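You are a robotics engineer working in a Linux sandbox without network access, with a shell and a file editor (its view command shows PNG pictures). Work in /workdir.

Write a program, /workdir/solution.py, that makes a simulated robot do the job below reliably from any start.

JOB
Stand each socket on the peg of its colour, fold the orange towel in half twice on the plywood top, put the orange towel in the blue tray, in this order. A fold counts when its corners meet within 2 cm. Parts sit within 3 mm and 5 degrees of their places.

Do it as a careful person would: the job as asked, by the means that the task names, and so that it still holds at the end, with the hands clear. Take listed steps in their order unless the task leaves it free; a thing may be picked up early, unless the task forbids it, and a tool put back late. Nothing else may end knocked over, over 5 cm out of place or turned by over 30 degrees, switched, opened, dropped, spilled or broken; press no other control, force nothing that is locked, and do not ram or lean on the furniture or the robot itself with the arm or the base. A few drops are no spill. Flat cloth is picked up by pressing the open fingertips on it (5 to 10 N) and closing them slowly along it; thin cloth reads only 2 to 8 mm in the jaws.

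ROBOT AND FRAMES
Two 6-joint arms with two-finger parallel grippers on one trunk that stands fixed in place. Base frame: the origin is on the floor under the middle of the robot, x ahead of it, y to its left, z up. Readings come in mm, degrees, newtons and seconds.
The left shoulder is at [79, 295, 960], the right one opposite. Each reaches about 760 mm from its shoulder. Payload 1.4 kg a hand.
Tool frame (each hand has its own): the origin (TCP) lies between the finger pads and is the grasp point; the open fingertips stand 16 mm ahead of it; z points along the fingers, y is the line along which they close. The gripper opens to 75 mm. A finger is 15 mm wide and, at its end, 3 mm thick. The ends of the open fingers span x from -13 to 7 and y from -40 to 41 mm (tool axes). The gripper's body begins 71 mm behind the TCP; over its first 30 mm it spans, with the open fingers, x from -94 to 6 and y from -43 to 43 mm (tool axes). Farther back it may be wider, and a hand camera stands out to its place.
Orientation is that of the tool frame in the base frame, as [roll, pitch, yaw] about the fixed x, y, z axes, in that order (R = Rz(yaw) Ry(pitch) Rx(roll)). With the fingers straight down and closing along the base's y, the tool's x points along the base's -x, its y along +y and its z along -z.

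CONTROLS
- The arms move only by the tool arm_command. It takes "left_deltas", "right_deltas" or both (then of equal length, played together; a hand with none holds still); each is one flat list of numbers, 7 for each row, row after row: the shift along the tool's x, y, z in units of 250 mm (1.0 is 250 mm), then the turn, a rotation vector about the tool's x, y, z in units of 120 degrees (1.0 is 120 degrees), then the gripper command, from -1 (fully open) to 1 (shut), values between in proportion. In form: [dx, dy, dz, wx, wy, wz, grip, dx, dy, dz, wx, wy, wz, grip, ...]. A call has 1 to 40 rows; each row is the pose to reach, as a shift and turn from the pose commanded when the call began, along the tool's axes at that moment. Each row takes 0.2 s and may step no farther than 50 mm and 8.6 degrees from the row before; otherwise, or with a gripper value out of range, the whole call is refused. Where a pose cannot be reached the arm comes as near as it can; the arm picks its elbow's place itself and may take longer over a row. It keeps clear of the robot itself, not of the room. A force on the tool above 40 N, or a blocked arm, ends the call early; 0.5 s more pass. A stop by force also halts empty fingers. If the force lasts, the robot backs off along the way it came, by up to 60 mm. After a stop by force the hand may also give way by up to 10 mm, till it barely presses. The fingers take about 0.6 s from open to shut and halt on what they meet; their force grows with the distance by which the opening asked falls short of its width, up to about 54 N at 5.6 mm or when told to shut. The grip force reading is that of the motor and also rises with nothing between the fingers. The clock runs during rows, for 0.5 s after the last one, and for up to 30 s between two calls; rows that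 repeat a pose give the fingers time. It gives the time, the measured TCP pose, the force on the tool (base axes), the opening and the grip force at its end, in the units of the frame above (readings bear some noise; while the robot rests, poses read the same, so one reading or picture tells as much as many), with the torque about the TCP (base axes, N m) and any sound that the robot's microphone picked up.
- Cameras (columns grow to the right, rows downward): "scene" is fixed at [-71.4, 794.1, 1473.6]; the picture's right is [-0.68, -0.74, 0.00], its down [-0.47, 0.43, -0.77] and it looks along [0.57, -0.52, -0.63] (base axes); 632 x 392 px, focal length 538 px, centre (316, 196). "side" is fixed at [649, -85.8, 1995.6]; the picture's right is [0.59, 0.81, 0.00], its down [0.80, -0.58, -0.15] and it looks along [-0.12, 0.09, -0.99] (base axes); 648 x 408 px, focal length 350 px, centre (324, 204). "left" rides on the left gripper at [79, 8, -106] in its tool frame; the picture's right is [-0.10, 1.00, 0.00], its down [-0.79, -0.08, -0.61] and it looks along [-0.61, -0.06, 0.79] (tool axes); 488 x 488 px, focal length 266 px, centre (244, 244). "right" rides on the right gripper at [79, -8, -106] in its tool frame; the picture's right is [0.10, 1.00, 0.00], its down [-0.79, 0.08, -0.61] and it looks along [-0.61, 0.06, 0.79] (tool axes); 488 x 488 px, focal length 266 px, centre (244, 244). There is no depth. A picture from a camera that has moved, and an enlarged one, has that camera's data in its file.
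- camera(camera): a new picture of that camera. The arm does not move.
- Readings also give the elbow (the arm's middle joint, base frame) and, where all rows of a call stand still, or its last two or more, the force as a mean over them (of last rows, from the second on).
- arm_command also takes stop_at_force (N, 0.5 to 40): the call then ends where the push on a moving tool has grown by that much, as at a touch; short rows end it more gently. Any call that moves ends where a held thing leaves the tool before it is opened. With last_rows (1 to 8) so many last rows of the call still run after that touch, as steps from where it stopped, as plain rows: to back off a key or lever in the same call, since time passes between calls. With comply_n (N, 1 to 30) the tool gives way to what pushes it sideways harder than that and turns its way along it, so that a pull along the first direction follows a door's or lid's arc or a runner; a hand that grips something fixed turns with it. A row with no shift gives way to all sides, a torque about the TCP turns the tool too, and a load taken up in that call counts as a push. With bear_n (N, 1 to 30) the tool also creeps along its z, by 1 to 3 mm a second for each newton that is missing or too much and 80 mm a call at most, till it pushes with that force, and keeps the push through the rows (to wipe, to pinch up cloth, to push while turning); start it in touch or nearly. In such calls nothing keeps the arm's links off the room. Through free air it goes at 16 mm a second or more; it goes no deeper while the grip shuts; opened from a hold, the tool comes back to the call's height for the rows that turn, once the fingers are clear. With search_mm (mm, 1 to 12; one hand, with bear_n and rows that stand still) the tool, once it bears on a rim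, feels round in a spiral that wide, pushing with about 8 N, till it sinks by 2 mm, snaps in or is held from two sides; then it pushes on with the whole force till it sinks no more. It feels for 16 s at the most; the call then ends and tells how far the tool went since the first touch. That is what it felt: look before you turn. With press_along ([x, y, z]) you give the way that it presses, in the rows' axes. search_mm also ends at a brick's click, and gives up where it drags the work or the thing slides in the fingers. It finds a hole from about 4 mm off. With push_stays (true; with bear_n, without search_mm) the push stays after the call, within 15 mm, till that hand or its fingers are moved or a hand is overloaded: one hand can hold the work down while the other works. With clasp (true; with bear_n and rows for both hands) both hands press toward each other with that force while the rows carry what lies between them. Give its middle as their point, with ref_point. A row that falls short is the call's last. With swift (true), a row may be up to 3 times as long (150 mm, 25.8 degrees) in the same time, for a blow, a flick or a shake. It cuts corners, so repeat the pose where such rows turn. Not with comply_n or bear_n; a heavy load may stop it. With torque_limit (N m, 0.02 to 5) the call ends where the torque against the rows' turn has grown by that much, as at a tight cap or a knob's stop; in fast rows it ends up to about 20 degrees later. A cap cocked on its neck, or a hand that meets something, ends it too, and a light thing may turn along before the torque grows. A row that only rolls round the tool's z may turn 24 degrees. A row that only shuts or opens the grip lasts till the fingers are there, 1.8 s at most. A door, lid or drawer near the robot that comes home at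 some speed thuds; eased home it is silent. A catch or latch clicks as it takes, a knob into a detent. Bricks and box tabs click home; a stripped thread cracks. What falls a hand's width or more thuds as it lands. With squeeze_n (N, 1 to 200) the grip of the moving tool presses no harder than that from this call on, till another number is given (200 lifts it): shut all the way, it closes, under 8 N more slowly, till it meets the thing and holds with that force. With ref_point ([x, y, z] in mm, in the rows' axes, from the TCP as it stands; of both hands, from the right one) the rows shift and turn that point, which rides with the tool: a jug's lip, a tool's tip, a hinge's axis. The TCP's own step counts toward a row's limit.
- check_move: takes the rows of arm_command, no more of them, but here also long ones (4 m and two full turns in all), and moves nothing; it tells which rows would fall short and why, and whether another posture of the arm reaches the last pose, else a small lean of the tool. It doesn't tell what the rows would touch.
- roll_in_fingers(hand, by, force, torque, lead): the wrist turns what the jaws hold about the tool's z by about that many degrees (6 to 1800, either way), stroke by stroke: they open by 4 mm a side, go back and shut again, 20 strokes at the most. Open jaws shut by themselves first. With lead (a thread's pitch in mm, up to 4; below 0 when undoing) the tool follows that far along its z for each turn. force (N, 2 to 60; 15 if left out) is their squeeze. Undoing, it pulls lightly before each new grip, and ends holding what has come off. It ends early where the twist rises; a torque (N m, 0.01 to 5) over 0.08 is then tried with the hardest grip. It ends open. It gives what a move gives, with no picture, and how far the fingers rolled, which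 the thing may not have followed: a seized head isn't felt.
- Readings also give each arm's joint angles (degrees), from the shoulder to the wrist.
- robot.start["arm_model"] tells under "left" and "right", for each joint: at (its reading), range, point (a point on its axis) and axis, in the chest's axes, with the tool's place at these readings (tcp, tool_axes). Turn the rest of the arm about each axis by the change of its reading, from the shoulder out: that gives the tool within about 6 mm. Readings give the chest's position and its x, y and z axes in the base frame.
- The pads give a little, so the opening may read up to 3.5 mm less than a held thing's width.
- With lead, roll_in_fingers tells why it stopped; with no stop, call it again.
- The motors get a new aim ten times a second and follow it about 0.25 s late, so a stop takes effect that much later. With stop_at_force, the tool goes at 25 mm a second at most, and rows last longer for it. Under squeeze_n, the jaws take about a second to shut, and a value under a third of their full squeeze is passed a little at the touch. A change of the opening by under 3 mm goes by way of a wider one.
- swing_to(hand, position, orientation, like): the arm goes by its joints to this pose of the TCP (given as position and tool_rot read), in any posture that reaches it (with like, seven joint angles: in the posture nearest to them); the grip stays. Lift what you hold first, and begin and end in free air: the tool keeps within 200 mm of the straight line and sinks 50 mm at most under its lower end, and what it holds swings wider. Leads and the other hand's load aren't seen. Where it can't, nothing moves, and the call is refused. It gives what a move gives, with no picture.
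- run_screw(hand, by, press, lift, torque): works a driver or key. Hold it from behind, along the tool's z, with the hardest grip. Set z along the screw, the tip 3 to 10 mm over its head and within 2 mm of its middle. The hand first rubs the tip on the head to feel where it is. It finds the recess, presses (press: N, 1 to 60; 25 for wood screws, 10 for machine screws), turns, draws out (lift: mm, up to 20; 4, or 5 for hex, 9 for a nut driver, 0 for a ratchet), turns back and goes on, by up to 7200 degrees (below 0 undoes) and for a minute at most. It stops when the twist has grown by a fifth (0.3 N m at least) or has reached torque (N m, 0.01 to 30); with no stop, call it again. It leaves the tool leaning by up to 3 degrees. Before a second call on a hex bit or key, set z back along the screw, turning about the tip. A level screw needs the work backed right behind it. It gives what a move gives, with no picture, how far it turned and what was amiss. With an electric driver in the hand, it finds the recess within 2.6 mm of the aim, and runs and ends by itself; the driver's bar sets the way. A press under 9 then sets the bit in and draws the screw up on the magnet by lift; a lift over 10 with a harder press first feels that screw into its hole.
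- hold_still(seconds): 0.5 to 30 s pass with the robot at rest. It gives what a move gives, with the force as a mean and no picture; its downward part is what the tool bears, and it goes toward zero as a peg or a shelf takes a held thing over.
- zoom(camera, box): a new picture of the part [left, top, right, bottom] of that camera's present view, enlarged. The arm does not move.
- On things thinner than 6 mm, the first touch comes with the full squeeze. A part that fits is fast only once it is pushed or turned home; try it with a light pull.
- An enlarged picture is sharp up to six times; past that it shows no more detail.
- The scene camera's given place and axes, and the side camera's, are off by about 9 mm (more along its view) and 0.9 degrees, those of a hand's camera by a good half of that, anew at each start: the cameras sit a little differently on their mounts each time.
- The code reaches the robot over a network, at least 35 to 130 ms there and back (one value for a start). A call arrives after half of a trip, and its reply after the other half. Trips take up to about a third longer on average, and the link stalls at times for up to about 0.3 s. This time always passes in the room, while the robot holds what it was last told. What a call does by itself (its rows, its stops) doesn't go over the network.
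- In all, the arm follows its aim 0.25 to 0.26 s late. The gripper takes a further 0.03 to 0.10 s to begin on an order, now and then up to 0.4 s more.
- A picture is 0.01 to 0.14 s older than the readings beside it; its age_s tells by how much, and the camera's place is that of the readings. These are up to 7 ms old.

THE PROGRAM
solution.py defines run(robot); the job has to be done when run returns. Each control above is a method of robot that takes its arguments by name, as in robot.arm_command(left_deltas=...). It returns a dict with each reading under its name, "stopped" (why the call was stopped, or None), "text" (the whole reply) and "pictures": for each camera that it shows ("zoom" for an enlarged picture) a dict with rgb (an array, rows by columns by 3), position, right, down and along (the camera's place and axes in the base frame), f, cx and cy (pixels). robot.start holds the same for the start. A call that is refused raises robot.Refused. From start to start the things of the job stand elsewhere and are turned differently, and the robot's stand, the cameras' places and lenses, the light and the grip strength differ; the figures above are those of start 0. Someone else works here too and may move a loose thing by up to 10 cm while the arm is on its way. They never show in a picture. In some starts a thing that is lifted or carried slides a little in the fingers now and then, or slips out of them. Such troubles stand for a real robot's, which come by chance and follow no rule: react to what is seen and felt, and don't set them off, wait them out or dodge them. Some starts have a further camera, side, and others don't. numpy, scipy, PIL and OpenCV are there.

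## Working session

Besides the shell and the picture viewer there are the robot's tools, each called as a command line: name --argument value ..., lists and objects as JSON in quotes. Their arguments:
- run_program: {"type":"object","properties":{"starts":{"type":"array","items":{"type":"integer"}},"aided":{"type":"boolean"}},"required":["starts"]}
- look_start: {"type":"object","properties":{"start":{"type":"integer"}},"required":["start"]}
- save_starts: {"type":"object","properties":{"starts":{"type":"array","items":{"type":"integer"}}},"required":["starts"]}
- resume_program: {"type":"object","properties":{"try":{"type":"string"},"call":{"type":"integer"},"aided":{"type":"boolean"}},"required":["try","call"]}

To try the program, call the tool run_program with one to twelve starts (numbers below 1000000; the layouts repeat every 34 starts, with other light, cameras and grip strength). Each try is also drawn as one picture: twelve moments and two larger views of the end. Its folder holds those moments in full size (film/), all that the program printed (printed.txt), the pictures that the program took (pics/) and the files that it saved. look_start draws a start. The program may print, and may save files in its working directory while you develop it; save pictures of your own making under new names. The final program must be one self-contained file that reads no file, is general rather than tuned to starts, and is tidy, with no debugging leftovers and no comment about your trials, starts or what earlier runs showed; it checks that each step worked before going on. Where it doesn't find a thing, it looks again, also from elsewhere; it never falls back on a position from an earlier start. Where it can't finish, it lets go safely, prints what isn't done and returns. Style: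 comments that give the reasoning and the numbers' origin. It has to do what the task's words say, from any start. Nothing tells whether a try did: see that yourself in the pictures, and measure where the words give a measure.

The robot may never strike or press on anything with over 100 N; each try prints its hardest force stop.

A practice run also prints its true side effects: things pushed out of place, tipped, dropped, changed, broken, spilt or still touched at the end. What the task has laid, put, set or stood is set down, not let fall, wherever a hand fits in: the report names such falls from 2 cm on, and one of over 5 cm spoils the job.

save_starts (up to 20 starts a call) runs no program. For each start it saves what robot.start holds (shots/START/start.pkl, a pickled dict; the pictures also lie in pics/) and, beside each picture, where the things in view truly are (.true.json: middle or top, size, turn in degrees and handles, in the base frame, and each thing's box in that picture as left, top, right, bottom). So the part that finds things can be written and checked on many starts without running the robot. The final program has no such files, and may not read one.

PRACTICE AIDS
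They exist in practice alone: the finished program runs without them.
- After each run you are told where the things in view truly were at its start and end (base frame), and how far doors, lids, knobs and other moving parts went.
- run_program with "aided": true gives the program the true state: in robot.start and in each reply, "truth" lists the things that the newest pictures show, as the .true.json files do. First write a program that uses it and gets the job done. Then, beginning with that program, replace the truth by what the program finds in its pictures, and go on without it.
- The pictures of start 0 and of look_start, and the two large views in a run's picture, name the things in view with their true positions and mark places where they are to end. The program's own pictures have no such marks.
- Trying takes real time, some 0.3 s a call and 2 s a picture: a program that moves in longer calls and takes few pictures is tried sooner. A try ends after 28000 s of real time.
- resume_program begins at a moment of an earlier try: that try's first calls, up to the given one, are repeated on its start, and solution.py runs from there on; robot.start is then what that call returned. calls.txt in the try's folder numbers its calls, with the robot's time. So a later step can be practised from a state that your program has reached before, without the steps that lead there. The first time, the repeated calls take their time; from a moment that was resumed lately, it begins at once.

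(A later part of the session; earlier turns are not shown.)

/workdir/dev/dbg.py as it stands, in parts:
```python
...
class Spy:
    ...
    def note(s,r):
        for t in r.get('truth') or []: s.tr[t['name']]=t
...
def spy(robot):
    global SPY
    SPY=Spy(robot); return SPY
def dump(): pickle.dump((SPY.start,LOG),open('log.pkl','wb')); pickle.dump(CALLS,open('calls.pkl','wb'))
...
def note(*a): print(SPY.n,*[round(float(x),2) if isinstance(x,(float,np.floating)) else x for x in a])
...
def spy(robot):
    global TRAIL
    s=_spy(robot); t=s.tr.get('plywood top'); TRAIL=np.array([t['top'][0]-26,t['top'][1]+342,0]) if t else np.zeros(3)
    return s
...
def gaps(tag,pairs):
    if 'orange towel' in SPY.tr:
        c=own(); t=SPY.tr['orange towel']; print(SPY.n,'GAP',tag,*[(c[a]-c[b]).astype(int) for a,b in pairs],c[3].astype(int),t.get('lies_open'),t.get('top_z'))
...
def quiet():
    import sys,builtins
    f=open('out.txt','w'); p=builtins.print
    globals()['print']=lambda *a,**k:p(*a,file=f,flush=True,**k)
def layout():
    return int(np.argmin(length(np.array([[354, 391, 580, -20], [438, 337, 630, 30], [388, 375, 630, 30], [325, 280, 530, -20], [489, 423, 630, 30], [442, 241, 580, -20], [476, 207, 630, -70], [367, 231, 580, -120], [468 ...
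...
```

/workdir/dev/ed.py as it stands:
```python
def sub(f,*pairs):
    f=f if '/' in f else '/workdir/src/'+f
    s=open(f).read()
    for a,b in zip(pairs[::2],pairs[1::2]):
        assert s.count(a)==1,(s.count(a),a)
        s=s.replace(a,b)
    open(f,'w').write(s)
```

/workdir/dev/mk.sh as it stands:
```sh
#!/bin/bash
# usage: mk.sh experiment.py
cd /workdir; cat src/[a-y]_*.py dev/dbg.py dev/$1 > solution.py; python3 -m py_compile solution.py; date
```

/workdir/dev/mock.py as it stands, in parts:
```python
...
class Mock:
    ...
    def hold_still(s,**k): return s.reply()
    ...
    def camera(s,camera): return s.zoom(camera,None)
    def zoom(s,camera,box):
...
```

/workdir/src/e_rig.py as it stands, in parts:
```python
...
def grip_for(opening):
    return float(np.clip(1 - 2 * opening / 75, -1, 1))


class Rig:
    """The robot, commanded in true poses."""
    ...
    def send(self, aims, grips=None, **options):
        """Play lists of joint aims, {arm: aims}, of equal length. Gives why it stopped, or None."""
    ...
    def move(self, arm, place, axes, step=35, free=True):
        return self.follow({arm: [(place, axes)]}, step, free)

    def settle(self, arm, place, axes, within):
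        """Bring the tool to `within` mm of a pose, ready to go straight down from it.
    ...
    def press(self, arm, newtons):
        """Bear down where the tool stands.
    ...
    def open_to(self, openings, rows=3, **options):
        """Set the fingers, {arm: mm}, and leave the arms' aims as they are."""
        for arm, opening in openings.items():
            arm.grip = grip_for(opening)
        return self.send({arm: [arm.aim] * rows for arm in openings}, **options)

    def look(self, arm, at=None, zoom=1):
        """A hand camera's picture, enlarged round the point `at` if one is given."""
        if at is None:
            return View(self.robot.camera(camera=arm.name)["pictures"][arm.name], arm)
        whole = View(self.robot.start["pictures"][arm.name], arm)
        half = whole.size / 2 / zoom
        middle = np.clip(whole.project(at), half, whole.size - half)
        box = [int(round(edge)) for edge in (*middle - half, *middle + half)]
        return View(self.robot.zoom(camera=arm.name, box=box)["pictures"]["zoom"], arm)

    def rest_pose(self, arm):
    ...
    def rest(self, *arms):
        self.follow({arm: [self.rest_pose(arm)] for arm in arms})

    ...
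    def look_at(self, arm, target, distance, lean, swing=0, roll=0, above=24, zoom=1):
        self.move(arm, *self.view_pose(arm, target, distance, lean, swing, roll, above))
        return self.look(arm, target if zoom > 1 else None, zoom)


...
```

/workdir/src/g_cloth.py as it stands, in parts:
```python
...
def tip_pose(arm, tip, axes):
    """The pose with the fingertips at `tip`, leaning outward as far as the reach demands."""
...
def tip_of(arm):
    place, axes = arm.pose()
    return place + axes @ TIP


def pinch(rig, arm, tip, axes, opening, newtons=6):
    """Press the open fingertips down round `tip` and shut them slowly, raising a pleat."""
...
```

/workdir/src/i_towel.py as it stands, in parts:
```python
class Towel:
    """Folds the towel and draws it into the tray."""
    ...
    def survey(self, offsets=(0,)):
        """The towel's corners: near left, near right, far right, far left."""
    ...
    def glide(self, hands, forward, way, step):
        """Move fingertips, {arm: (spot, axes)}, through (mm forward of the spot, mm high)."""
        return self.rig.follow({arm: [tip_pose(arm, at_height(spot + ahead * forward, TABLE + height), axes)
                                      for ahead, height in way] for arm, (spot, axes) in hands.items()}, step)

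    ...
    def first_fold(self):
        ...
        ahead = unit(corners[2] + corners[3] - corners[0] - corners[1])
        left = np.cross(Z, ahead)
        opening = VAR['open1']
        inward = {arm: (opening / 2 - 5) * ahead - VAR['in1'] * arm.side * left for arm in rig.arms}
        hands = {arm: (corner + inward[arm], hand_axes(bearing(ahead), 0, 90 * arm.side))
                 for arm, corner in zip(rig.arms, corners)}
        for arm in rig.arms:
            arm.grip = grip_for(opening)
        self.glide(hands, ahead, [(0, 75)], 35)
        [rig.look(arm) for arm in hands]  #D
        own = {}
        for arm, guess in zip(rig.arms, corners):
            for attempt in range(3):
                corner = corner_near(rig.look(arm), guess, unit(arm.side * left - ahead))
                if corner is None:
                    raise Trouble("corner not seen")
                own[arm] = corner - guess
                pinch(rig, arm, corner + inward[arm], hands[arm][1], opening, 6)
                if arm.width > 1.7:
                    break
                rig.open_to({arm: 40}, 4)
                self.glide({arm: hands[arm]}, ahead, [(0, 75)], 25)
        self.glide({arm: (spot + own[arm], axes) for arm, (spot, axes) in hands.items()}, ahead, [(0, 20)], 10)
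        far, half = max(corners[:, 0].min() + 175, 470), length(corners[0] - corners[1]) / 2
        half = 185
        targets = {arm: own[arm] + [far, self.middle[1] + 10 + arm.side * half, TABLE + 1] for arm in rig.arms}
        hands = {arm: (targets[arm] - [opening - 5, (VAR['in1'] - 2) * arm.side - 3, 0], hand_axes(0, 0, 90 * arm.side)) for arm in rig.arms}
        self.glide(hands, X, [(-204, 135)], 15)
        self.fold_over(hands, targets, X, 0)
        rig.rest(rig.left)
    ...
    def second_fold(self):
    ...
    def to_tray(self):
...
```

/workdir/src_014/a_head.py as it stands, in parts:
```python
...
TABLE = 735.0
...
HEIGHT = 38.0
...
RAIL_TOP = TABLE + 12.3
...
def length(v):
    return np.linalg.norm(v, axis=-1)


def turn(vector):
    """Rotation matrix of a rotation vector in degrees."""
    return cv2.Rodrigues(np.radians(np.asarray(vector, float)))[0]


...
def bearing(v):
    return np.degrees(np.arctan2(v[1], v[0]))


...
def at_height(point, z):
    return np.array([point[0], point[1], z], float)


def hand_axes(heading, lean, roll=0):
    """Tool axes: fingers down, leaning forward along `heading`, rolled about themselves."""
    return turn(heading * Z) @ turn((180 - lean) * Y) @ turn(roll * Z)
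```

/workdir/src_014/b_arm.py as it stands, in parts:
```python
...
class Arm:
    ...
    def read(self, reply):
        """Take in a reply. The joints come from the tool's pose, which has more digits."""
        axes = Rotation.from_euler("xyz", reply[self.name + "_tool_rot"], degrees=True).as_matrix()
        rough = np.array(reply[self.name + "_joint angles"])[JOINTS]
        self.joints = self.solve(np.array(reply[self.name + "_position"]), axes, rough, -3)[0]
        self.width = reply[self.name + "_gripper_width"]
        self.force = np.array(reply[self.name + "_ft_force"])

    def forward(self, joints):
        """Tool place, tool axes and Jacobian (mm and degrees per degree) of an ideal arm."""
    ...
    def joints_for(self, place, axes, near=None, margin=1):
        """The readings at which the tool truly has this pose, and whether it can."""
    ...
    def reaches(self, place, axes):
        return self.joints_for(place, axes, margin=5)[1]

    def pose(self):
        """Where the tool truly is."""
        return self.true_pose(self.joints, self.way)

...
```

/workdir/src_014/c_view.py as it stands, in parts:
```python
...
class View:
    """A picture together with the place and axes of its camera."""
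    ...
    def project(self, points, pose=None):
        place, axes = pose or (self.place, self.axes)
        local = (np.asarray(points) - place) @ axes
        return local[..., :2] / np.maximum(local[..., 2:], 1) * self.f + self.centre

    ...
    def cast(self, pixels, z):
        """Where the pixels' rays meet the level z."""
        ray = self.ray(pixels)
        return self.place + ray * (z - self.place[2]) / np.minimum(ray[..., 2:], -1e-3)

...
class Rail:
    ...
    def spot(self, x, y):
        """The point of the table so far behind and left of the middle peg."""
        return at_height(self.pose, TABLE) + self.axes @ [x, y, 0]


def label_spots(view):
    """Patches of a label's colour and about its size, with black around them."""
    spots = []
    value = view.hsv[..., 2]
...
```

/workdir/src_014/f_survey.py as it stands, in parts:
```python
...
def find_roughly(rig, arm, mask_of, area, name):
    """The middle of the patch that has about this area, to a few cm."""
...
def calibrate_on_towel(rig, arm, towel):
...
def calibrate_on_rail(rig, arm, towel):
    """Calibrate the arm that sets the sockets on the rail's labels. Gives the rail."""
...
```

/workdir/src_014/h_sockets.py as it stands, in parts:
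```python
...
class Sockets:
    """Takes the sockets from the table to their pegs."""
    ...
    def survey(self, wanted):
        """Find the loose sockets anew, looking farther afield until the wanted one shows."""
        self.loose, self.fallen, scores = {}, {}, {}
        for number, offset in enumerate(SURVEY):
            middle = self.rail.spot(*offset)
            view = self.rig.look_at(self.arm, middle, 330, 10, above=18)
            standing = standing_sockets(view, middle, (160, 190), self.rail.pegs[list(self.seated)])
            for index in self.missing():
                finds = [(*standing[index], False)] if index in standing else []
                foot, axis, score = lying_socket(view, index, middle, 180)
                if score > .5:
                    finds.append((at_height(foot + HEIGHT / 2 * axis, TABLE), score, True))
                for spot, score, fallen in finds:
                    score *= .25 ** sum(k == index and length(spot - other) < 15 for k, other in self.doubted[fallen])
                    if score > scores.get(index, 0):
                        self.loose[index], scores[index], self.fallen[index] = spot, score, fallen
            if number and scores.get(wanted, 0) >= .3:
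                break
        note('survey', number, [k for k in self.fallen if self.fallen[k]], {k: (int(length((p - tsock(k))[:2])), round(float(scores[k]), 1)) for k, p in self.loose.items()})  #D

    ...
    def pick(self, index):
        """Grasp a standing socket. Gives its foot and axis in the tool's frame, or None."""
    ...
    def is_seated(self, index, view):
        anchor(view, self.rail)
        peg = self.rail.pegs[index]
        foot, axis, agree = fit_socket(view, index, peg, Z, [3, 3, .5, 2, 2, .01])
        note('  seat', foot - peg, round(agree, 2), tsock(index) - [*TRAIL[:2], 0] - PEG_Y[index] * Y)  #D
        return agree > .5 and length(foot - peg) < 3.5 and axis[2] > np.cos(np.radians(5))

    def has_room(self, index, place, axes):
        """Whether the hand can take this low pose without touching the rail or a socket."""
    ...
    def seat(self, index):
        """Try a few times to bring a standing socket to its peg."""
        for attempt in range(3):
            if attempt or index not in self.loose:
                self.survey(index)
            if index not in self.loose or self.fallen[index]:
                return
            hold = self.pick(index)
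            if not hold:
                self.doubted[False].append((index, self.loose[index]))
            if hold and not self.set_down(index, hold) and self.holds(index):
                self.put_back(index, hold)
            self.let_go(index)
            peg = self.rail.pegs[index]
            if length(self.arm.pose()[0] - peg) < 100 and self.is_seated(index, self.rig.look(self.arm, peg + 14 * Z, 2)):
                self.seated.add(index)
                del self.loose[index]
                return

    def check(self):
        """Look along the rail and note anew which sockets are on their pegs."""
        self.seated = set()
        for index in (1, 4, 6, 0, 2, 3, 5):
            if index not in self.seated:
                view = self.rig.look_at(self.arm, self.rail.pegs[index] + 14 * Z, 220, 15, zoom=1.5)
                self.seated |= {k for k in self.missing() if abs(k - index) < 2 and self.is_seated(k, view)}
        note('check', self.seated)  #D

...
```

```bash
cd /workdir && cat > /tmp/p.py <<'E'
exec(open('/workdir/dev/ed.py').read())
sub('i_towel.py','''        self.glide(hands, ahead, [(0, 75)], 35)
        [rig.look(arm) for arm in hands]  #D
''','''        self.glide({arm: (corner + 15 * ahead - 25 * arm.side * left, hands[arm][1]) for arm, corner in zip(rig.arms, corners)}, ahead, [(0, 75)], 35)
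''','''self.glide({arm: hands[arm]}, ahead, [(0, 75)], 25)''','''self.glide({arm: (guess + 15 * ahead - 25 * arm.side * left, hands[arm][1])}, ahead, [(0, 75)], 25)''')
E
python3 /tmp/p.py
cat > dev/e13.py <<'E'
STARTS=[72,87,88,89,90,91,92,93,94,95,96,97]
def slide(rig,arm,shift,rows,openings=None):
    p,R=arm.pose(); j0=arm.joints_for(p,R,arm.joints)[0]
    return rig.send({arm:[arm.aim+arm.joints_for(p+shift*(k+1)/rows,R,j0)[0]-j0 for k in range(rows)]},grips=openings and [grip_for(o) for o in openings])
def carry_grip(t,edge,ahead,left):
    rig,arm=t.rig,t.rig.right; mode,opening,x=VAR['carry']; P=((0,3),(1,3),(2,3))
    if mode!='along':
        if mode=='hold':
            L=rig.left; L.grip=1; h={L:(edge+75*left,hand_axes(0,0))}
            t.glide(h,left,[(0,60)],35); t.glide(h,left,[(0,2)],8); rig.press(L,4)
        axes=turn(x*ahead)@hand_axes(bearing(ahead),0); arm.grip=grip_for(opening)
        place,axes=tip_pose(arm,at_height(edge-12*left,TABLE)+(opening/2+2)*axes[:,1],axes)
        rig.move(arm,place+60*Z,axes); rig.settle(arm,place+20*Z,axes,2.5); rig.move(arm,place-Z,axes,6,False); rig.press(arm,3)
        note('scoop0',arm.pose()[0]-place,arm.force,arm.reaches(place,axes)); rig.look(arm,tip_of(arm),1.5)
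        slide(rig,arm,48*left,10); note('scoop1',arm.pose()[0]-place,arm.force); rig.look(arm,tip_of(arm),1.5); gaps('slid',P)
        slide(rig,arm,-opening/2*axes[:,1],8,list(np.linspace(opening,0,9)[1:])); rig.open_to({arm:0},3)
        note('  pinch right',arm.width); rig.look(arm,tip_of(arm),1.5)
        if mode=='hold': t.glide(h,left,[(0,60)],15); rig.rest(L)
        if arm.width>2: return 0
        rig.open_to({arm:opening},4); rig.move(arm,arm.pose()[0]+80*Z-30*left,axes); arm.grip=-1
        c=t.survey(); edge=(c[1]+c[2])/2; opening,x=50,8
    axes=hand_axes(bearing(ahead),0,-90); arm.grip=grip_for(opening)
    t.glide({arm:(edge+x*left,axes)},left,[(0,70)],35); rig.look(arm)
    pinch(rig,arm,edge+x*left,axes,opening,7)
    return -90
def run(robot):
    global VAR
    rig=Rig(spy(robot)); quiet()
    k=[s%34 for s in STARTS].index(layout())
    VAR=dict(open1=42,in1=(20,50,70)[k%3],brush=50,low=8,open2=50,out2=6,tilt2=(4,7)[k%2],n2=7,in2=75,open3=0,high=60,
      carry=[('along',45,7),('along',60,7),('along',45,14),('along',60,14),('scoop',40,50),('hold',40,50),('hold',40,35),('scoop',40,60),('along',35,7),('along',50,10),('hold',40,60),('along',50,4)][k]); print(k,VAR)
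    try:
        rig.rest(*rig.arms)
        towel=find_roughly(rig,rig.left,cloth_mask,117000,'towel')
        rail=calibrate_on_rail(rig,rig.left,towel)
        try: Sockets(rig,rig.left,rail).run()
        except Exception:
            import traceback; print(traceback.format_exc())
        rig.rest(rig.left)
        towel=find_roughly(rig,rig.right,cloth_mask,117000,'towel')
        calibrate_on_towel(rig,rig.right,towel)
        t=Towel(rig,towel); t.first_fold(); t.second_fold(); t.to_tray()
    except Exception:
        import traceback; print(traceback.format_exc())
    finally: dump()
E
dev/mk.sh e13.py; cat dev/mock.py; python3 dev/mock.py 23 2>&1 | tail -5; ls /tmp/*/out.txt out.txt 2>/dev/null
```

```text
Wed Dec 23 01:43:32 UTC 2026
# crude stand-in robot, only to shake out exceptions
import sys,pickle,os,time,importlib.util,numpy as np
from scipy.spatial.transform import Rotation
spec=importlib.util.spec_from_file_location('S','/workdir/solution.py'); S=importlib.util.module_from_spec(spec); spec.loader.exec_module(S)
import json,glob
n=int(sys.argv[1]) if len(sys.argv)>1 else 0
th={t['name']:t for f in glob.glob(f'/workdir/shots/{n}/pics/*.true.json') for t in json.load(open(f))['things']}
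RGB=np.array([[230,100,25],[140,60,180],[230,185,30],[40,160,50],[40,80,190],[200,30,25],[235,235,235]],float)
X,Y,Z=np.eye(3)
class Mock:
    class Refused(Exception): pass
    def __init__(s):
        s.start=pickle.load(open(f'/workdir/shots/{n}/start.pkl','rb')); s.start['truth']=list(th.values())
        s.arms={k:S.Arm(s.start,k) for k in('left','right')}; s.pose={k:a.forward(a.joints)[:2] for k,a in s.arms.items()}; s.w={k:75. for k in s.arms}
        T=th['plywood top']['top']; s.rail=S.Rail([T[0]-26,T[1]+342,0]); s.t=0; s.calls=0; s.pics=0
        s.sock=[[np.array(th[c+' banded socket']['centre'])-19*Z,Z] for c in S.COLOURS]; s.held=None
        s.towel=np.array(th['orange towel']['own_corners']); s.folds=0; t=th['blue tray']; s.tray=np.array(t.get('top') or t['centre']),S.turn(t['yaw']*Z)
    def reply(s):
        r=dict(stopped=None,text='every row is in reach',t=s.t)
        for k,a in s.arms.items():
            p,R=s.pose[k]; r.update({k+'_position':p,k+'_tool_rot':Rotation.from_matrix(R).as_euler('xyz',True),k+'_joint angles':np.insert(a.joints,2,0),k+'_gripper_width':s.w[k],k+'_ft_force':[0,0,0]})
        return r
    def drop(s,i):
        f,a=s.sock[i]
        if a[2]>.8: s.sock[i]=[S.at_height(f,S.RAIL_TOP if S.length(f-s.rail.pegs[i])<20 else 735),Z]
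        else: s.sock[i]=[S.at_height(f,735+S.RADIUS[i]),S.unit(a*[1,1,0])]
    def check_move(s,**k): return s.reply()
    def hold_still(s,**k): return s.reply()
    def arm_command(s,**kw):
        s.calls+=1
        for k,a in s.arms.items():
            if k+'_deltas' not in kw: continue
            rows=np.reshape(kw[k+'_deltas'],(-1,7)); p0,R0=s.pose[k]; assert len(rows)<=40
            for r in rows:
                p,R=p0+R0@r[:3]*250,R0@S.turn(r[3:6]*120); assert S.length(p-s.pose[k][0])<=50 and S.length(S.turn_vector(R.T@s.pose[k][1]))<=8.6
                s.pose[k]=p,R; a.joints,ok=a.solve(p,R,a.joints)
                if not ok: print('unreachable',k,p,a.joints)
            w=(1-r[6])*37.5
            if k=='left' and s.held and w>2*S.RADIUS[s.held[0]]: s.drop(s.held[0]); s.held=None
            if k=='left' and w<5 and not s.held:
                for i,(f,ax) in enumerate(s.sock):
                    if S.length(f+30*ax-p)<18: s.held=i,R.T@(f-p)*[1,0,1],R.T@ax
            if k=='left' and s.held: i,f,ax=s.held; s.sock[i]=[p+R@f,R@ax]; w=2*S.RADIUS[i]-1
            elif w<1 and(p[2]<765 or 0<s.w[k]<9): w=(2.4,4.8,7.5,7.5)[s.folds]
            elif k=='right' and 0<s.w[k]<9 and w>9:
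                s.folds+=1
                c,h=((p+[-50,165,0],(80,185)),(p+[-10,-55,0],(80,92)),(s.tray[0],(80,92)))[min(s.folds,3)-1]
                s.towel=np.array([[c[0]+a_*h[0],c[1]+b*h[1],736] for a_,b in((-1,1),(-1,-1),(1,-1),(1,1))])
            s.w[k]=w
        s.t+=.2*len(rows)+.6
        return s.reply()
    def camera(s,camera): return s.zoom(camera,None)
    def zoom(s,camera,box):
        s.pics+=1; P=dict(s.start['pictures'][camera]); H,W=P['rgb'].shape[:2]
        if camera in s.arms:
            a=s.arms[camera]; P['position'],A=a.camera(a.joints,0); P['right'],P['down'],P['along']=A.T
        if box: z=W/(box[2]-box[0]); P['f']*=z; P['cx']=(P['cx']-box[0])*z; P['cy']=(P['cy']-box[1])*z
        o=np.array(P['position']); u,v=np.meshgrid(np.arange(2*W)/2+.25,np.arange(2*H)/2+.25)
        d=(np.stack([(u-P['cx'])/P['f'],(v-P['cy'])/P['f'],u*0+1],-1)@np.array([P['right'],P['down'],P['along']])).astype(np.float32)
        hit=lambda z:o+d*((z-o[2])/np.minimum(d[...,2:],-1e-3)); im=np.zeros(d.shape)+[185,150,95]
        g=hit(736); m=True
        for a,b in zip(s.towel,np.roll(s.towel,-1,0)): m=m&((g-a)@np.cross(Z,b-a)>0)
        im[(abs((hit(765)-s.tray[0])@s.tray[1])[...,:2]<132).all(-1)]=[55,100,150]; im[m]=[205,90,45]
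        g=hit(S.RAIL_TOP); m=(abs(g-s.rail.pegs[3]+12*X)[...,:2]<[36,145]).all(-1); c=np.zeros((m.sum(),3))+30
        for l,col in zip(s.rail.labels,RGB): c[(abs(g[m]-l)[:,:2]<6.1).all(-1)]=col
        im[m]=c; dn=d/np.linalg.norm(d,axis=-1,keepdims=True)
        for i in sorted(range(7),key=lambda i:-S.length(s.sock[i][0]-o)):
            f,ax=s.sock[i]; e=f+19*ax-o; m=dn@S.unit(e)>np.cos(30/S.length(e)); D=dn[m]; c=im[m]; R=S.RADIUS[i]
            w=o-f; Dp=D-np.outer(D@ax,ax); wp=w-(w@ax)*ax; A=(Dp**2).sum(1); B=Dp@wp; q=B*B-A*(wp@wp-R*R); t=(-B-np.sqrt(abs(q)))/A; h=w@ax+t*(D@ax)
            c[(q>0)&(h>0)&(h<38)]=[120,100,75] if ax[2]>.7 else [100,100,105]; c[(q>0)&(h>16)&(h<28.3)]=RGB[i]
            for e in(0,38):
                if (w@ax-e)*(e-19)>0: r=S.length(wp+((e-w@ax)/(D@ax))[:,None]*Dp); c[r<R]=150; c[r<.72*R]=40
            im[m]=c
        P['rgb']=im.reshape(H,2,W,2,3).mean((1,3)).astype(np.uint8)
        return dict(pictures={'zoom' if box else camera:P})
os.makedirs('/tmp/mock',exist_ok=True); os.chdir('/tmp/mock'); S.FRICTION*=1e-3; S.PLAY*=0; S.STIFFNESS*=100
m=Mock(); S.fingertip_pixels=lambda v:v.project(S.FINGERTIPS,(v.arm.lens,v.arm.lens_axes))
if len(sys.argv)>2: exec(sys.argv[2])
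t=time.time(); open('out.txt','w'); S.run(m); print(open('out.txt').read()); print('sim',m.t,'calls',m.calls,'pics',m.pics,'real',time.time()-t)
249   w 7.5
254 towel [180. 156. 180. 156.] 28080
255 GAP end [-314  -38    0] [-269 -405    0] [  46 -367    0] [614 217 736] 0.99 749.0

sim 344.1999999999999 calls 155 pics 83 real 25.93159294128418
/tmp/mock/out.txt
```

```bash
cd /workdir && cat > /tmp/p.py <<'E'
exec(open('/workdir/dev/ed.py').read())
sub('e_rig.py','''    def look(self, arm, at=None, zoom=1):
        """A hand camera's picture, enlarged round the point `at` if one is given."""
        if at is None:
            return View(self.robot.camera(camera=arm.name)["pictures"][arm.name], arm)
''','''    def picture(self, arm, at, zoom):
        if at is None:
            return self.robot.camera(camera=arm.name)["pictures"][arm.name]
''','''        return View(self.robot.zoom(camera=arm.name, box=box)["pictures"]["zoom"], arm)
''','''        return self.robot.zoom(camera=arm.name, box=box)["pictures"]["zoom"]

    def look(self, arm, at=None, zoom=1):
        """A hand camera's view, enlarged round the point `at` if one is given. A camera
        that is not where the last reading put it is still swinging, so it looks again."""
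        for _ in range(3):
            picture, (place, axes, _) = self.picture(arm, at, zoom), arm.forward(arm.joints)
            if length(place + axes @ arm.lens - picture["position"]) < 1.2:
                break
            note('swinging', length(place + axes @ arm.lens - picture["position"]))  #D
            arm.read(self.robot.hold_still(seconds=.7))
        return View(picture, arm)
''')
sub('c_view.py','''        return at_height(self.pose, TABLE) + self.axes @ [x, y, 0]
''','''        return at_height(self.pose, TABLE) + self.axes @ [x, y, 0]

    def covers(self, point):
        x, y, _ = (point - self.pegs[3]) @ self.axes
        return -45 < x < 18 and abs(y + 8) < 140
''')
sub('h_sockets.py','''                finds = [(*standing[index], False)] if index in standing else []
''','''                finds = []
                if index in standing:
                    foot, score = standing[index]
                    raised = view.cast(view.project(foot + HEIGHT * Z), RAIL_TOP + HEIGHT) - HEIGHT * Z
                    finds.append((raised if self.rail.covers(raised) else foot, score, False))
''','''            hold = self.pick(index)
            if not hold:
''','''            peg = self.rail.pegs[index]
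            if length(self.loose[index] - peg) < 12 and self.is_seated(index, self.look_at_peg(index)):
                break
            hold = self.pick(index)
            if not hold:
''','''            peg = self.rail.pegs[index]
            if length(self.arm.pose()[0] - peg) < 100 and self.is_seated(index, self.rig.look(self.arm, peg + 14 * Z, 2)):
                self.seated.add(index)
                del self.loose[index]
                return
''','''            if length(self.arm.pose()[0] - peg) < 100 and self.is_seated(index, self.rig.look(self.arm, peg + 14 * Z, 2)):
                break
        else:
            return
        self.seated.add(index)
        del self.loose[index]

    def look_at_peg(self, index):
        return self.rig.look_at(self.arm, self.rail.pegs[index] + 14 * Z, 220, 15, zoom=1.5)
''','''                view = self.rig.look_at(self.arm, self.rail.pegs[index] + 14 * Z, 220, 15, zoom=1.5)
''','''                view = self.look_at_peg(index)
''')
E
python3 /tmp/p.py; dev/mk.sh e13.py; python3 dev/mock.py 4 2>&1 | grep -E 'Trace|rror|check|unreach|sim'
```

```text
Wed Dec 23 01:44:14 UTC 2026
210 check {0, 1, 2, 3, 4, 5, 6}
sim 326.00000000000006 calls 144 pics 132 real 40.998291969299316
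```

run_program --starts '[72,87,88,89,90,91,92,93,94,95,96,97]' --aided true

```text
start 72: the program ran to its end; ended at 405 s after 268 calls; force stops 0; side effects: none; picture: runs/015_start72/film.png
truly, at the start (base frame, mm): orange banded socket middle [489.0, 423.0, 754.0], turned -162.0 degrees; purple banded socket middle [463.0, 214.0, 754.0], turned -61.0 degrees; yellow banded socket middle [515.0, 231.0, 754.0], turned 33.0 degrees; green banded socket middle [427.0, 420.0, 754.0], turned -121.0 degrees; blue banded socket middle [504.0, 359.0, 754.0], turned 17.0 degrees; red banded socket middle [505.0, 489.0, 754.0], turned 119.0 degrees; white banded socket middle [417.0, 343.0, 754.0], turned 33.0 degrees; orange towel middle [580.0, 15.0, 736.0], its own corners [[400.0, 179.0, 736.0], [445.0, -188.0, 736.0], [760.0, -150.0, 736.0], [714.0, 217.0, 736.0]], 99% lying open; plywood top top [630.0, 30.0, 735.0], turned -90.0 degrees; blue tray top [571.0, -385.0, 739.0], turned -104.0 degrees
truly, at the end (base frame, mm): orange banded socket middle [604.0, 480.0, 766.0], turned -160.0 degrees; purple banded socket middle [604.0, 444.0, 766.0], turned -33.0 degrees; yellow banded socket middle [605.0, 409.0, 766.0], turned 53.0 degrees; green banded socket middle [603.0, 372.0, 766.0], turned -132.0 degrees; blue banded socket middle [604.0, 334.0, 766.0], turned 14.0 degrees; red banded socket middle [604.0, 295.0, 766.0], turned 97.0 degrees; white banded socket middle [604.0, 253.0, 766.0], turned 22.0 degrees; orange towel middle [563.0, -378.0, 744.0], its own corners [[653.0, -318.0, 741.0], [674.0, -323.0, 740.0], [672.0, -326.0, 743.0], [651.0, -324.0, 740.0]], 27% lying open; plywood top top [630.0, 30.0,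 735.0], turned -90.0 degrees; blue tray top [571.0, -385.0, 739.0], turned -104.0 degrees; blue tray middle [571.0, -385.0, 750.0], turned -104.0 degrees

start 87: the program ran to its end; ended at 397 s after 281 calls; force stops 0; side effects: none; picture: runs/015_start87/film.png
truly, at the start (base frame, mm): orange banded socket middle [301.0, 406.0, 754.0], turned 25.0 degrees; purple banded socket middle [318.0, 279.0, 754.0], turned 147.0 degrees; yellow banded socket middle [340.0, 511.0, 754.0], turned -141.0 degrees; green banded socket middle [345.0, 337.0, 754.0], turned -17.0 degrees; blue banded socket middle [282.0, 189.0, 754.0], turned -131.0 degrees; red banded socket middle [276.0, 352.0, 754.0], turned 159.0 degrees; white banded socket middle [368.0, 222.0, 754.0], turned 152.0 degrees; orange towel middle [430.0, -35.0, 736.0], its own corners [[250.0, 129.0, 736.0], [295.0, -238.0, 736.0], [610.0, -200.0, 736.0], [564.0, 167.0, 736.0]], 99% lying open; plywood top top [480.0, -20.0, 735.0], turned -90.0 degrees; blue tray top [478.0, -423.0, 739.0], turned -86.0 degrees; socket set leaflet middle [621.0, 391.0, 868.0], turned -92.0 degrees
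truly, at the end (base frame, mm): orange banded socket middle [454.0, 428.0, 766.0], turned 25.0 degrees; purple banded socket middle [455.0, 395.0, 766.0], turned 165.0 degrees; yellow banded socket middle [455.0, 360.0, 766.0], turned -169.0 degrees; green banded socket middle [454.0, 322.0, 766.0], turned -22.0 degrees; blue banded socket middle [454.0, 284.0, 766.0], turned -111.0 degrees; red banded socket middle [454.0, 245.0, 766.0], turned 119.0 degrees; white banded socket middle [453.0, 202.0, 766.0], turned 153.0 degrees; orange towel middle [470.0, -418.0, 748.0], its own corners [[536.0, -319.0, 742.0], [523.0, -320.0, 749.0], [537.0, -345.0, 744.0], [532.0, -314.0, 740.0]], 25% lying open; plywood top top [480.0, -20.0, 735.0], turned -90.0 degrees; blue tray top [478.0, -423.0, 739.0], turned -86.0 degrees; blue tray middle [478.0, -423.0, 750.0], turned -86.0 degrees; socket set leaflet middle [621.0, 391.0, 868.0], turned -92.0 degrees

start 88: the program ran to its end; ended at 419 s after 319 calls; force stops 0; side effects: none; picture: runs/015_start88/film.png
truly, at the start (base frame, mm): orange banded socket middle [276.0, 151.0, 754.0], turned -7.0 degrees; purple banded socket middle [359.0, 266.0, 754.0], turned 20.0 degrees; yellow banded socket middle [256.0, 216.0, 754.0], turned -163.0 degrees; green banded socket middle [484.0, 496.0, 754.0], turned -32.0 degrees; blue banded socket middle [330.0, 210.0, 754.0], turned -117.0 degrees; red banded socket middle [339.0, 362.0, 754.0], turned 150.0 degrees; white banded socket middle [276.0, 372.0, 754.0], turned 169.0 degrees; orange towel middle [430.0, -35.0, 736.0], its own corners [[250.0, 129.0, 736.0], [295.0, -238.0, 736.0], [610.0, -200.0, 736.0], [564.0, 167.0, 736.0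]], 99% lying open; plywood top top [480.0, -20.0, 735.0], turned -90.0 degrees; blue tray top [484.0, -432.0, 739.0], turned -82.0 degrees; socket set leaflet middle [634.0, 385.0, 868.0], turned -90.0 degrees
truly, at the end (base frame, mm): orange banded socket middle [454.0, 428.0, 766.0], turned 48.0 degrees; purple banded socket middle [455.0, 394.0, 766.0], turned 42.0 degrees; yellow banded socket middle [454.0, 359.0, 766.0], turned -133.0 degrees; green banded socket middle [454.0, 322.0, 766.0], turned -54.0 degrees; blue banded socket middle [454.0, 285.0, 766.0], turned -101.0 degrees; red banded socket middle [455.0, 245.0, 766.0], turned 135.0 degrees; white banded socket middle [454.0, 202.0, 766.0], turned 117.0 degrees; orange towel middle [453.0, -318.0, 750.0], its own corners [[443.0, -210.0, 737.0], [487.0, -552.0, 750.0], [505.0, -267.0, 752.0], [440.0, -107.0, 736.0]], 46% lying open; plywood top top [480.0, -20.0, 735.0], turned -90.0 degrees; blue tray top [484.0, -432.0, 739.0], turned -82.0 degrees; blue tray middle [484.0, -432.0, 750.0], turned -82.0 degrees; socket set leaflet middle [634.0, 385.0, 868.0], turned -90.0 degrees

start 89: the program ran to its end; ended at 412 s after 288 calls; force stops 0; side effects: none; picture: runs/015_start89/film.png
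truly, at the start (base frame, mm): orange banded socket middle [457.0, 336.0, 754.0], turned -82.0 degrees; purple banded socket middle [360.0, 496.0, 754.0], turned 116.0 degrees; yellow banded socket middle [373.0, 261.0, 754.0], turned -10.0 degrees; green banded socket middle [429.0, 522.0, 754.0], turned 172.0 degrees; blue banded socket middle [376.0, 372.0, 754.0], turned 98.0 degrees; red banded socket middle [371.0, 314.0, 754.0], turned 92.0 degrees; white banded socket middle [534.0, 548.0, 754.0], turned 127.0 degrees; orange towel middle [530.0, 15.0, 736.0], its own corners [[350.0, 179.0, 736.0], [395.0, -188.0, 736.0], [710.0, -150.0, 736.0], [664.0, 217.0, 736.0]], 99% lying open; plywood top top [580.0, 30.0, 735.0], turned -90.0 degrees; blue tray top [579.0, -394.0, 739.0], turned -95.0 degrees
truly, at the end (base frame, mm): orange banded socket middle [554.0, 480.0, 766.0], turned -47.0 degrees; purple banded socket middle [553.0, 444.0, 766.0], turned 99.0 degrees; yellow banded socket middle [554.0, 408.0, 766.0], turned 10.0 degrees; green banded socket middle [555.0, 372.0, 766.0], turned 150.0 degrees; blue banded socket middle [554.0, 334.0, 766.0], turned 90.0 degrees; red banded socket middle [554.0, 295.0, 766.0], turned 88.0 degrees; white banded socket middle [554.0, 252.0, 766.0], turned 95.0 degrees; orange towel middle [558.0, -385.0, 746.0], its own corners [[607.0, -277.0, 741.0], [516.0, -306.0, 744.0], [667.0, -362.0, 740.0], [600.0, -264.0, 741.0]], 30% lying open; plywood top top [580.0, 30.0, 735.0], turned -90.0 degrees; blue tray top [579.0, -394.0, 739.0], turned -95.0 degrees; blue tray middle [579.0, -394.0, 750.0], turned -95.0 degrees; lid middle [605.0, -790.0, 814.0], turned -85.0 degrees

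start 90: the program ran to its end; ended at 407 s after 279 calls; force stops 1, the hardest at 40 N; side effects: none; picture: runs/015_start90/film.png
truly, at the start (base frame, mm): orange banded socket middle [360.0, 418.0, 754.0], turned -12.0 degrees; purple banded socket middle [283.0, 426.0, 754.0], turned -123.0 degrees; yellow banded socket middle [320.0, 167.0, 754.0], turned -56.0 degrees; green banded socket middle [367.0, 337.0, 754.0], turned 7.0 degrees; blue banded socket middle [351.0, 284.0, 754.0], turned -12.0 degrees; red banded socket middle [380.0, 140.0, 754.0], turned 143.0 degrees; white banded socket middle [397.0, 505.0, 754.0], turned -53.0 degrees; orange towel middle [480.0, -85.0, 736.0], its own corners [[300.0, 79.0, 736.0], [345.0, -288.0, 736.0], [660.0, -250.0, 736.0], [614.0, 118.0, 736.0]], 99% lying open; plywood top top [530.0, -70.0, 735.0], turned -90.0 degrees; blue tray top [445.0, -459.0, 739.0], turned -101.0 degrees; socket set leaflet middle [665.0, 337.0, 868.0], turned -92.0 degrees
truly, at the end (base frame, mm): orange banded socket middle [503.0, 379.0, 766.0], turned -23.0 degrees; purple banded socket middle [504.0, 344.0, 766.0], turned -167.0 degrees; yellow banded socket middle [503.0, 309.0, 766.0], turned -28.0 degrees; green banded socket middle [504.0, 273.0, 766.0], turned -5.0 degrees; blue banded socket middle [504.0, 235.0, 766.0], turned -16.0 degrees; red banded socket middle [504.0, 195.0, 766.0], turned 170.0 degrees; white banded socket middle [503.0, 152.0, 766.0], turned -96.0 degrees; orange towel middle [432.0, -438.0, 746.0], its own corners [[511.0, -348.0, 744.0], [465.0, -329.0, 759.0], [548.0, -480.0, 740.0], [496.0, -335.0, 760.0]], 31% lying open; plywood top top [530.0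, -70.0, 735.0], turned -90.0 degrees; blue tray top [445.0, -459.0, 739.0], turned -101.0 degrees; blue tray middle [445.0, -459.0, 750.0], turned -101.0 degrees; socket set leaflet middle [665.0, 337.0, 868.0], turned -92.0 degrees

start 91: the program ran to its end; ended at 500 s after 328 calls; force stops 1, the hardest at 40 N; side effects: none; picture: runs/015_start91/film.png
truly, at the start (base frame, mm): orange banded socket middle [321.0, 343.0, 754.0], turned 9.0 degrees; purple banded socket middle [307.0, 287.0, 754.0], turned 124.0 degrees; yellow banded socket middle [396.0, 384.0, 754.0], turned -16.0 degrees; green banded socket middle [351.0, 423.0, 754.0], turned 169.0 degrees; blue banded socket middle [328.0, 227.0, 754.0], turned 157.0 degrees; red banded socket middle [385.0, 302.0, 754.0], turned 92.0 degrees; white banded socket middle [485.0, 611.0, 754.0], turned 161.0 degrees; orange towel middle [480.0, 15.0, 736.0], its own corners [[300.0, 179.0, 736.0], [345.0, -188.0, 736.0], [660.0, -150.0, 736.0], [614.0, 217.0, 736.0]], 99% lying open; plywood top top [530.0, 30.0, 735.0], turned -90.0 degrees; blue tray top [512.0, -394.0, 739.0], turned -85.0 degrees
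truly, at the end (base frame, mm): orange banded socket middle [504.0, 480.0, 766.0], turned 20.0 degrees; purple banded socket middle [504.0, 444.0, 766.0], turned 125.0 degrees; yellow banded socket middle [504.0, 409.0, 766.0], turned -17.0 degrees; green banded socket middle [504.0, 372.0, 766.0], turned 155.0 degrees; blue banded socket middle [504.0, 333.0, 766.0], turned 177.0 degrees; red banded socket middle [504.0, 295.0, 766.0], turned 92.0 degrees; white banded socket middle [504.0, 252.0, 766.0], turned 118.0 degrees; orange towel middle [496.0, -286.0, 747.0], its own corners [[344.0, -224.0, 736.0], [455.0, -468.0, 743.0], [500.0, -221.0, 743.0], [531.0, -65.0, 736.0]], 67% lying open; plywood top top [530.0, 30.0, 735.0], turned -90.0 degrees; blue tray top [512.0, -394.0, 739.0], turned -85.0 degrees; blue tray middle [512.0, -394.0, 750.0], turned -85.0 degrees; socket set leaflet middle [667.0, 441.0, 868.0], turned -91.0 degrees

start 92: the program ran to its end; ended at 404 s after 270 calls; force stops 1, the hardest at 40 N; side effects: none; picture: runs/015_start92/film.png
truly, at the start (base frame, mm): orange banded socket middle [402.0, 138.0, 754.0], turned 116.0 degrees; purple banded socket middle [470.0, 224.0, 754.0], turned 153.0 degrees; yellow banded socket middle [448.0, 375.0, 754.0], turned 123.0 degrees; green banded socket middle [477.0, 164.0, 754.0], turned 11.0 degrees; blue banded socket middle [358.0, 266.0, 754.0], turned 155.0 degrees; red banded socket middle [433.0, 313.0, 754.0], turned 51.0 degrees; white banded socket middle [447.0, 466.0, 754.0], turned 58.0 degrees; orange towel middle [530.0, -85.0, 736.0], its own corners [[350.0, 79.0, 736.0], [395.0, -288.0, 736.0], [710.0, -250.0, 736.0], [664.0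, 118.0, 736.0]], 99% lying open; plywood top top [580.0, -70.0, 735.0], turned -90.0 degrees; blue tray top [513.0, -465.0, 739.0], turned -76.0 degrees
truly, at the end (base frame, mm): orange banded socket middle [554.0, 378.0, 766.0], turned 151.0 degrees; purple banded socket middle [553.0, 344.0, 766.0], turned 169.0 degrees; yellow banded socket middle [553.0, 309.0, 766.0], turned 112.0 degrees; green banded socket middle [554.0, 271.0, 766.0], turned 27.0 degrees; blue banded socket middle [554.0, 235.0, 766.0], turned 153.0 degrees; red banded socket middle [554.0, 195.0, 766.0], turned 37.0 degrees; white banded socket middle [554.0, 152.0, 766.0], turned 19.0 degrees; orange towel middle [498.0, -459.0, 742.0], its own corners [[539.0, -350.0, 742.0], [547.0, -351.0, 741.0], [552.0, -357.0, 748.0], [540.0, -354.0, 740.0]], 27% lying open; plywood top top [580.0, -70.0, 735.0], turned -90.0 degrees; blue tray top [513.0, -465.0, 739.0], turned -76.0 degrees; blue tray middle [513.0, -465.0, 750.0], turned -76.0 degrees

start 93: the program ran to its end; ended at 432 s after 307 calls; force stops 0; side effects: none; picture: runs/015_start93/film.png
truly, at the start (base frame, mm): orange banded socket middle [402.0, 518.0, 754.0], turned 111.0 degrees; purple banded socket middle [375.0, 378.0, 754.0], turned 75.0 degrees; yellow banded socket middle [303.0, 423.0, 754.0], turned 161.0 degrees; green banded socket middle [298.0, 259.0, 754.0], turned -71.0 degrees; blue banded socket middle [247.0, 471.0, 754.0], turned 93.0 degrees; red banded socket middle [350.0, 286.0, 754.0], turned -24.0 degrees; white banded socket middle [356.0, 444.0, 754.0], turned 65.0 degrees; orange towel middle [430.0, 15.0, 736.0], its own corners [[250.0, 179.0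, 736.0], [295.0, -188.0, 736.0], [610.0, -150.0, 736.0], [564.0, 217.0, 736.0]], 99% lying open; plywood top top [480.0, 30.0, 735.0], turned -90.0 degrees; blue tray top [503.0, -333.0, 739.0], turned -96.0 degrees; socket set leaflet middle [634.0, 435.0, 868.0], turned -90.0 degrees
truly, at the end (base frame, mm): orange banded socket middle [453.0, 479.0, 766.0], turned 100.0 degrees; purple banded socket middle [455.0, 445.0, 766.0], turned 92.0 degrees; yellow banded socket middle [454.0, 408.0, 766.0], turned 150.0 degrees; green banded socket middle [453.0, 372.0, 766.0], turned -51.0 degrees; blue banded socket middle [454.0, 335.0, 766.0], turned 38.0 degrees; red banded socket middle [455.0, 295.0, 766.0], turned -20.0 degrees; white banded socket middle [454.0, 252.0, 766.0], turned 29.0 degrees; orange towel middle [489.0, -224.0, 749.0], its own corners [[551.0, -83.0, 741.0], [377.0, -293.0, 779.0], [445.0, -369.0, 740.0], [613.0, -63.0, 736.0]], 46% lying open; plywood top top [480.0, 30.0, 735.0], turned -90.0 degrees; blue tray top [504.0, -326.0, 739.0], turned -96.0 degrees; blue tray middle [504.0, -326.0, 750.0], turned -96.0 degrees; socket set leaflet middle [634.0, 435.0, 868.0], turned -90.0 degrees

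start 94: the program ran to its end; ended at 384 s after 280 calls; force stops 0; side effects: none; picture: runs/015_start94/film.png
truly, at the start (base frame, mm): orange banded socket middle [466.0, 400.0, 754.0], turned 17.0 degrees; purple banded socket middle [465.0, 340.0, 754.0], turned -66.0 degrees; yellow banded socket middle [484.0, 136.0, 754.0], turned 27.0 degrees; green banded socket middle [464.0, 262.0, 754.0], turned -100.0 degrees; blue banded socket middle [395.0, 346.0, 754.0], turned -134.0 degrees; red banded socket middle [369.0, 239.0, 754.0], turned -68.0 degrees; white banded socket middle [419.0, 163.0, 754.0], turned 169.0 degrees; orange towel middle [530.0, -85.0, 736.0], its own corners [[350.0, 79.0, 736.0], [395.0, -288.0, 736.0], [710.0, -250.0, 736.0], [664.0, 117.0, 736.0]], 99% lying open; plywood top top [580.0, -70.0, 735.0], turned -90.0 degrees; blue tray top [597.0, -482.0, 739.0], turned -100.0 degrees
truly, at the end (base frame, mm): orange banded socket middle [554.0, 379.0, 766.0], turned 12.0 degrees; purple banded socket middle [553.0, 344.0, 766.0], turned -66.0 degrees; yellow banded socket middle [554.0, 309.0, 766.0], turned 50.0 degrees; green banded socket middle [554.0, 272.0, 766.0], turned -80.0 degrees; blue banded socket middle [555.0, 234.0, 766.0], turned -150.0 degrees; red banded socket middle [554.0, 195.0, 766.0], turned -68.0 degrees; white banded socket middle [554.0, 152.0, 766.0], turned 173.0 degrees; orange towel middle [491.0, -49.0, 738.0], its own corners [[530.0, 44.0, 738.0], [533.0, 38.0, 747.0], [595.0, 33.0, 738.0], [595.0, 40.0, 736.0]], 31% lying open; plywood top top [580.0, -70.0, 735.0], turned -90.0 degrees; blue tray top [597.0, -482.0, 739.0], turned -100.0 degrees; blue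 tray middle [597.0, -482.0, 750.0], turned -100.0 degrees; lid middle [605.0, -890.0, 814.0], turned -85.0 degrees; socket set leaflet middle [693.0, 339.0, 868.0], turned -91.0 degrees

start 95: the program ran to its end; ended at 420 s after 279 calls; force stops 0; side effects: none; picture: runs/015_start95/film.png
truly, at the start (base frame, mm): orange banded socket middle [468.0, 282.0, 754.0], turned 112.0 degrees; purple banded socket middle [522.0, 275.0, 754.0], turned -173.0 degrees; yellow banded socket middle [429.0, 336.0, 754.0], turned -18.0 degrees; green banded socket middle [490.0, 374.0, 754.0], turned -42.0 degrees; blue banded socket middle [450.0, 111.0, 754.0], turned -122.0 degrees; red banded socket middle [495.0, 224.0, 754.0], turned -171.0 degrees; white banded socket middle [462.0, 170.0, 754.0], turned 84.0 degrees; orange towel middle [580.0, -85.0, 736.0], its own corners [[400.0, 79.0, 736.0], [445.0, -288.0, 736.0], [760.0, -250.0, 736.0], [714.0, 117.0, 736.0]], 99% lying open; plywood top top [630.0, -70.0, 735.0], turned -90.0 degrees; blue tray top [556.0, -473.0, 739.0], turned -73.0 degrees
truly, at the end (base frame, mm): orange banded socket middle [604.0, 379.0, 766.0], turned 132.0 degrees; purple banded socket middle [605.0, 344.0, 766.0], turned -165.0 degrees; yellow banded socket middle [604.0, 308.0, 766.0], turned -23.0 degrees; green banded socket middle [604.0, 272.0, 766.0], turned -54.0 degrees; blue banded socket middle [604.0, 234.0, 766.0], turned -98.0 degrees; red banded socket middle [604.0, 195.0, 766.0], turned -168.0 degrees; white banded socket middle [604.0, 152.0, 766.0], turned 88.0 degrees; orange towel middle [529.0, -447.0, 748.0], its own corners [[552.0, -306.0, 756.0], [543.0, -366.0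, 749.0], [645.0, -490.0, 744.0], [558.0, -312.0, 743.0]], 32% lying open; plywood top top [630.0, -70.0, 735.0], turned -90.0 degrees; blue tray top [556.0, -473.0, 739.0], turned -73.0 degrees; blue tray middle [556.0, -473.0, 750.0], turned -73.0 degrees

start 96: the program ran to its end; ended at 413 s after 275 calls; force stops 0; side effects: none; picture: runs/015_start96/film.png
truly, at the start (base frame, mm): orange banded socket middle [432.0, 196.0, 754.0], turned -112.0 degrees; purple banded socket middle [391.0, 138.0, 754.0], turned -68.0 degrees; yellow banded socket middle [402.0, 242.0, 754.0], turned 148.0 degrees; green banded socket middle [479.0, 302.0, 754.0], turned 87.0 degrees; blue banded socket middle [423.0, 310.0, 754.0], turned -104.0 degrees; red banded socket middle [444.0, 125.0, 754.0], turned -11.0 degrees; white banded socket middle [368.0, 352.0, 754.0], turned -45.0 degrees; orange towel middle [530.0, -135.0, 736.0], its own corners [[350.0, 29.0, 736.0], [394.0, -338.0, 736.0], [710.0, -300.0, 736.0], [664.0, 67.0, 736.0]], 99% lying open; plywood top top [580.0, -120.0, 735.0], turned -90.0 degrees; blue tray top [536.0, -493.0, 739.0], turned -83.0 degrees
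truly, at the end (base frame, mm): orange banded socket middle [554.0, 329.0, 766.0], turned -93.0 degrees; purple banded socket middle [554.0, 294.0, 766.0], turned -41.0 degrees; yellow banded socket middle [554.0, 259.0, 766.0], turned 153.0 degrees; green banded socket middle [554.0, 223.0, 766.0], turned 74.0 degrees; blue banded socket middle [554.0, 184.0, 766.0], turned -119.0 degrees; red banded socket middle [554.0, 145.0, 766.0], turned 1.0 degrees; white banded socket middle [554.0, 102.0, 766.0], turned -80.0 degrees; orange towel middle [536.0, -513.0, 743.0], its own corners [[605.0, -417.0, 742.0], [604.0, -415.0, 743.0], [601.0, -420.0, 752.0], [605.0, -419.0, 740.0]], 26% lying open; plywood top top [580.0, -120.0, 735.0], turned -90.0 degrees; blue tray top [536.0, -493.0, 739.0], turned -83.0 degrees; blue tray middle [536.0, -493.0, 750.0], turned -83.0 degrees

start 97: the program ran to its end; ended at 1028 s after 737 calls; force stops 0; side effects: none; picture: runs/015_start97/film.png
truly, at the start (base frame, mm): orange banded socket middle [321.0, 479.0, 754.0], turned -12.0 degrees; purple banded socket middle [266.0, 457.0, 754.0], turned 174.0 degrees; yellow banded socket middle [284.0, 237.0, 754.0], turned -36.0 degrees; green banded socket middle [417.0, 496.0, 754.0], turned 84.0 degrees; blue banded socket middle [259.0, 366.0, 754.0], turned -110.0 degrees; red banded socket middle [343.0, 184.0, 754.0], turned 171.0 degrees; white banded socket middle [278.0, 180.0, 754.0], turned -150.0 degrees; orange towel middle [430.0, -35.0, 736.0], its own corners [[250.0, 129.0, 736.0], [295.0, -238.0, 736.0], [610.0, -200.0, 736.0], [564.0, 168.0, 736.0]], 99% lying open; plywood top top [480.0, -20.0, 735.0], turned -90.0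 degrees; blue tray top [504.0, -396.0, 739.0], turned -87.0 degrees; socket set leaflet middle [614.0, 394.0, 868.0], turned -91.0 degrees
truly, at the end (base frame, mm): orange banded socket middle [453.0, 430.0, 766.0], turned 2.0 degrees; purple banded socket middle [454.0, 394.0, 766.0], turned 129.0 degrees; yellow banded socket middle [453.0, 360.0, 766.0], turned -13.0 degrees; green banded socket middle [454.0, 323.0, 766.0], turned 59.0 degrees; blue banded socket middle [454.0, 284.0, 766.0], turned -135.0 degrees; red banded socket middle [454.0, 245.0, 766.0], turned -175.0 degrees; white banded socket middle [454.0, 202.0, 766.0], turned -132.0 degrees; orange towel middle [420.0, 12.0, 740.0], its own corners [[233.0, 122.0, 736.0], [345.0, -94.0, 738.0], [552.0, 111.0, 739.0], [550.0, 140.0, 736.0]], 56% lying open; plywood top top [480.0, -20.0, 735.0], turned -90.0 degrees; blue tray top [504.0, -396.0, 739.0], turned -87.0 degrees; socket set leaflet middle [614.0, 394.0, 868.0], turned -91.0 degrees
```

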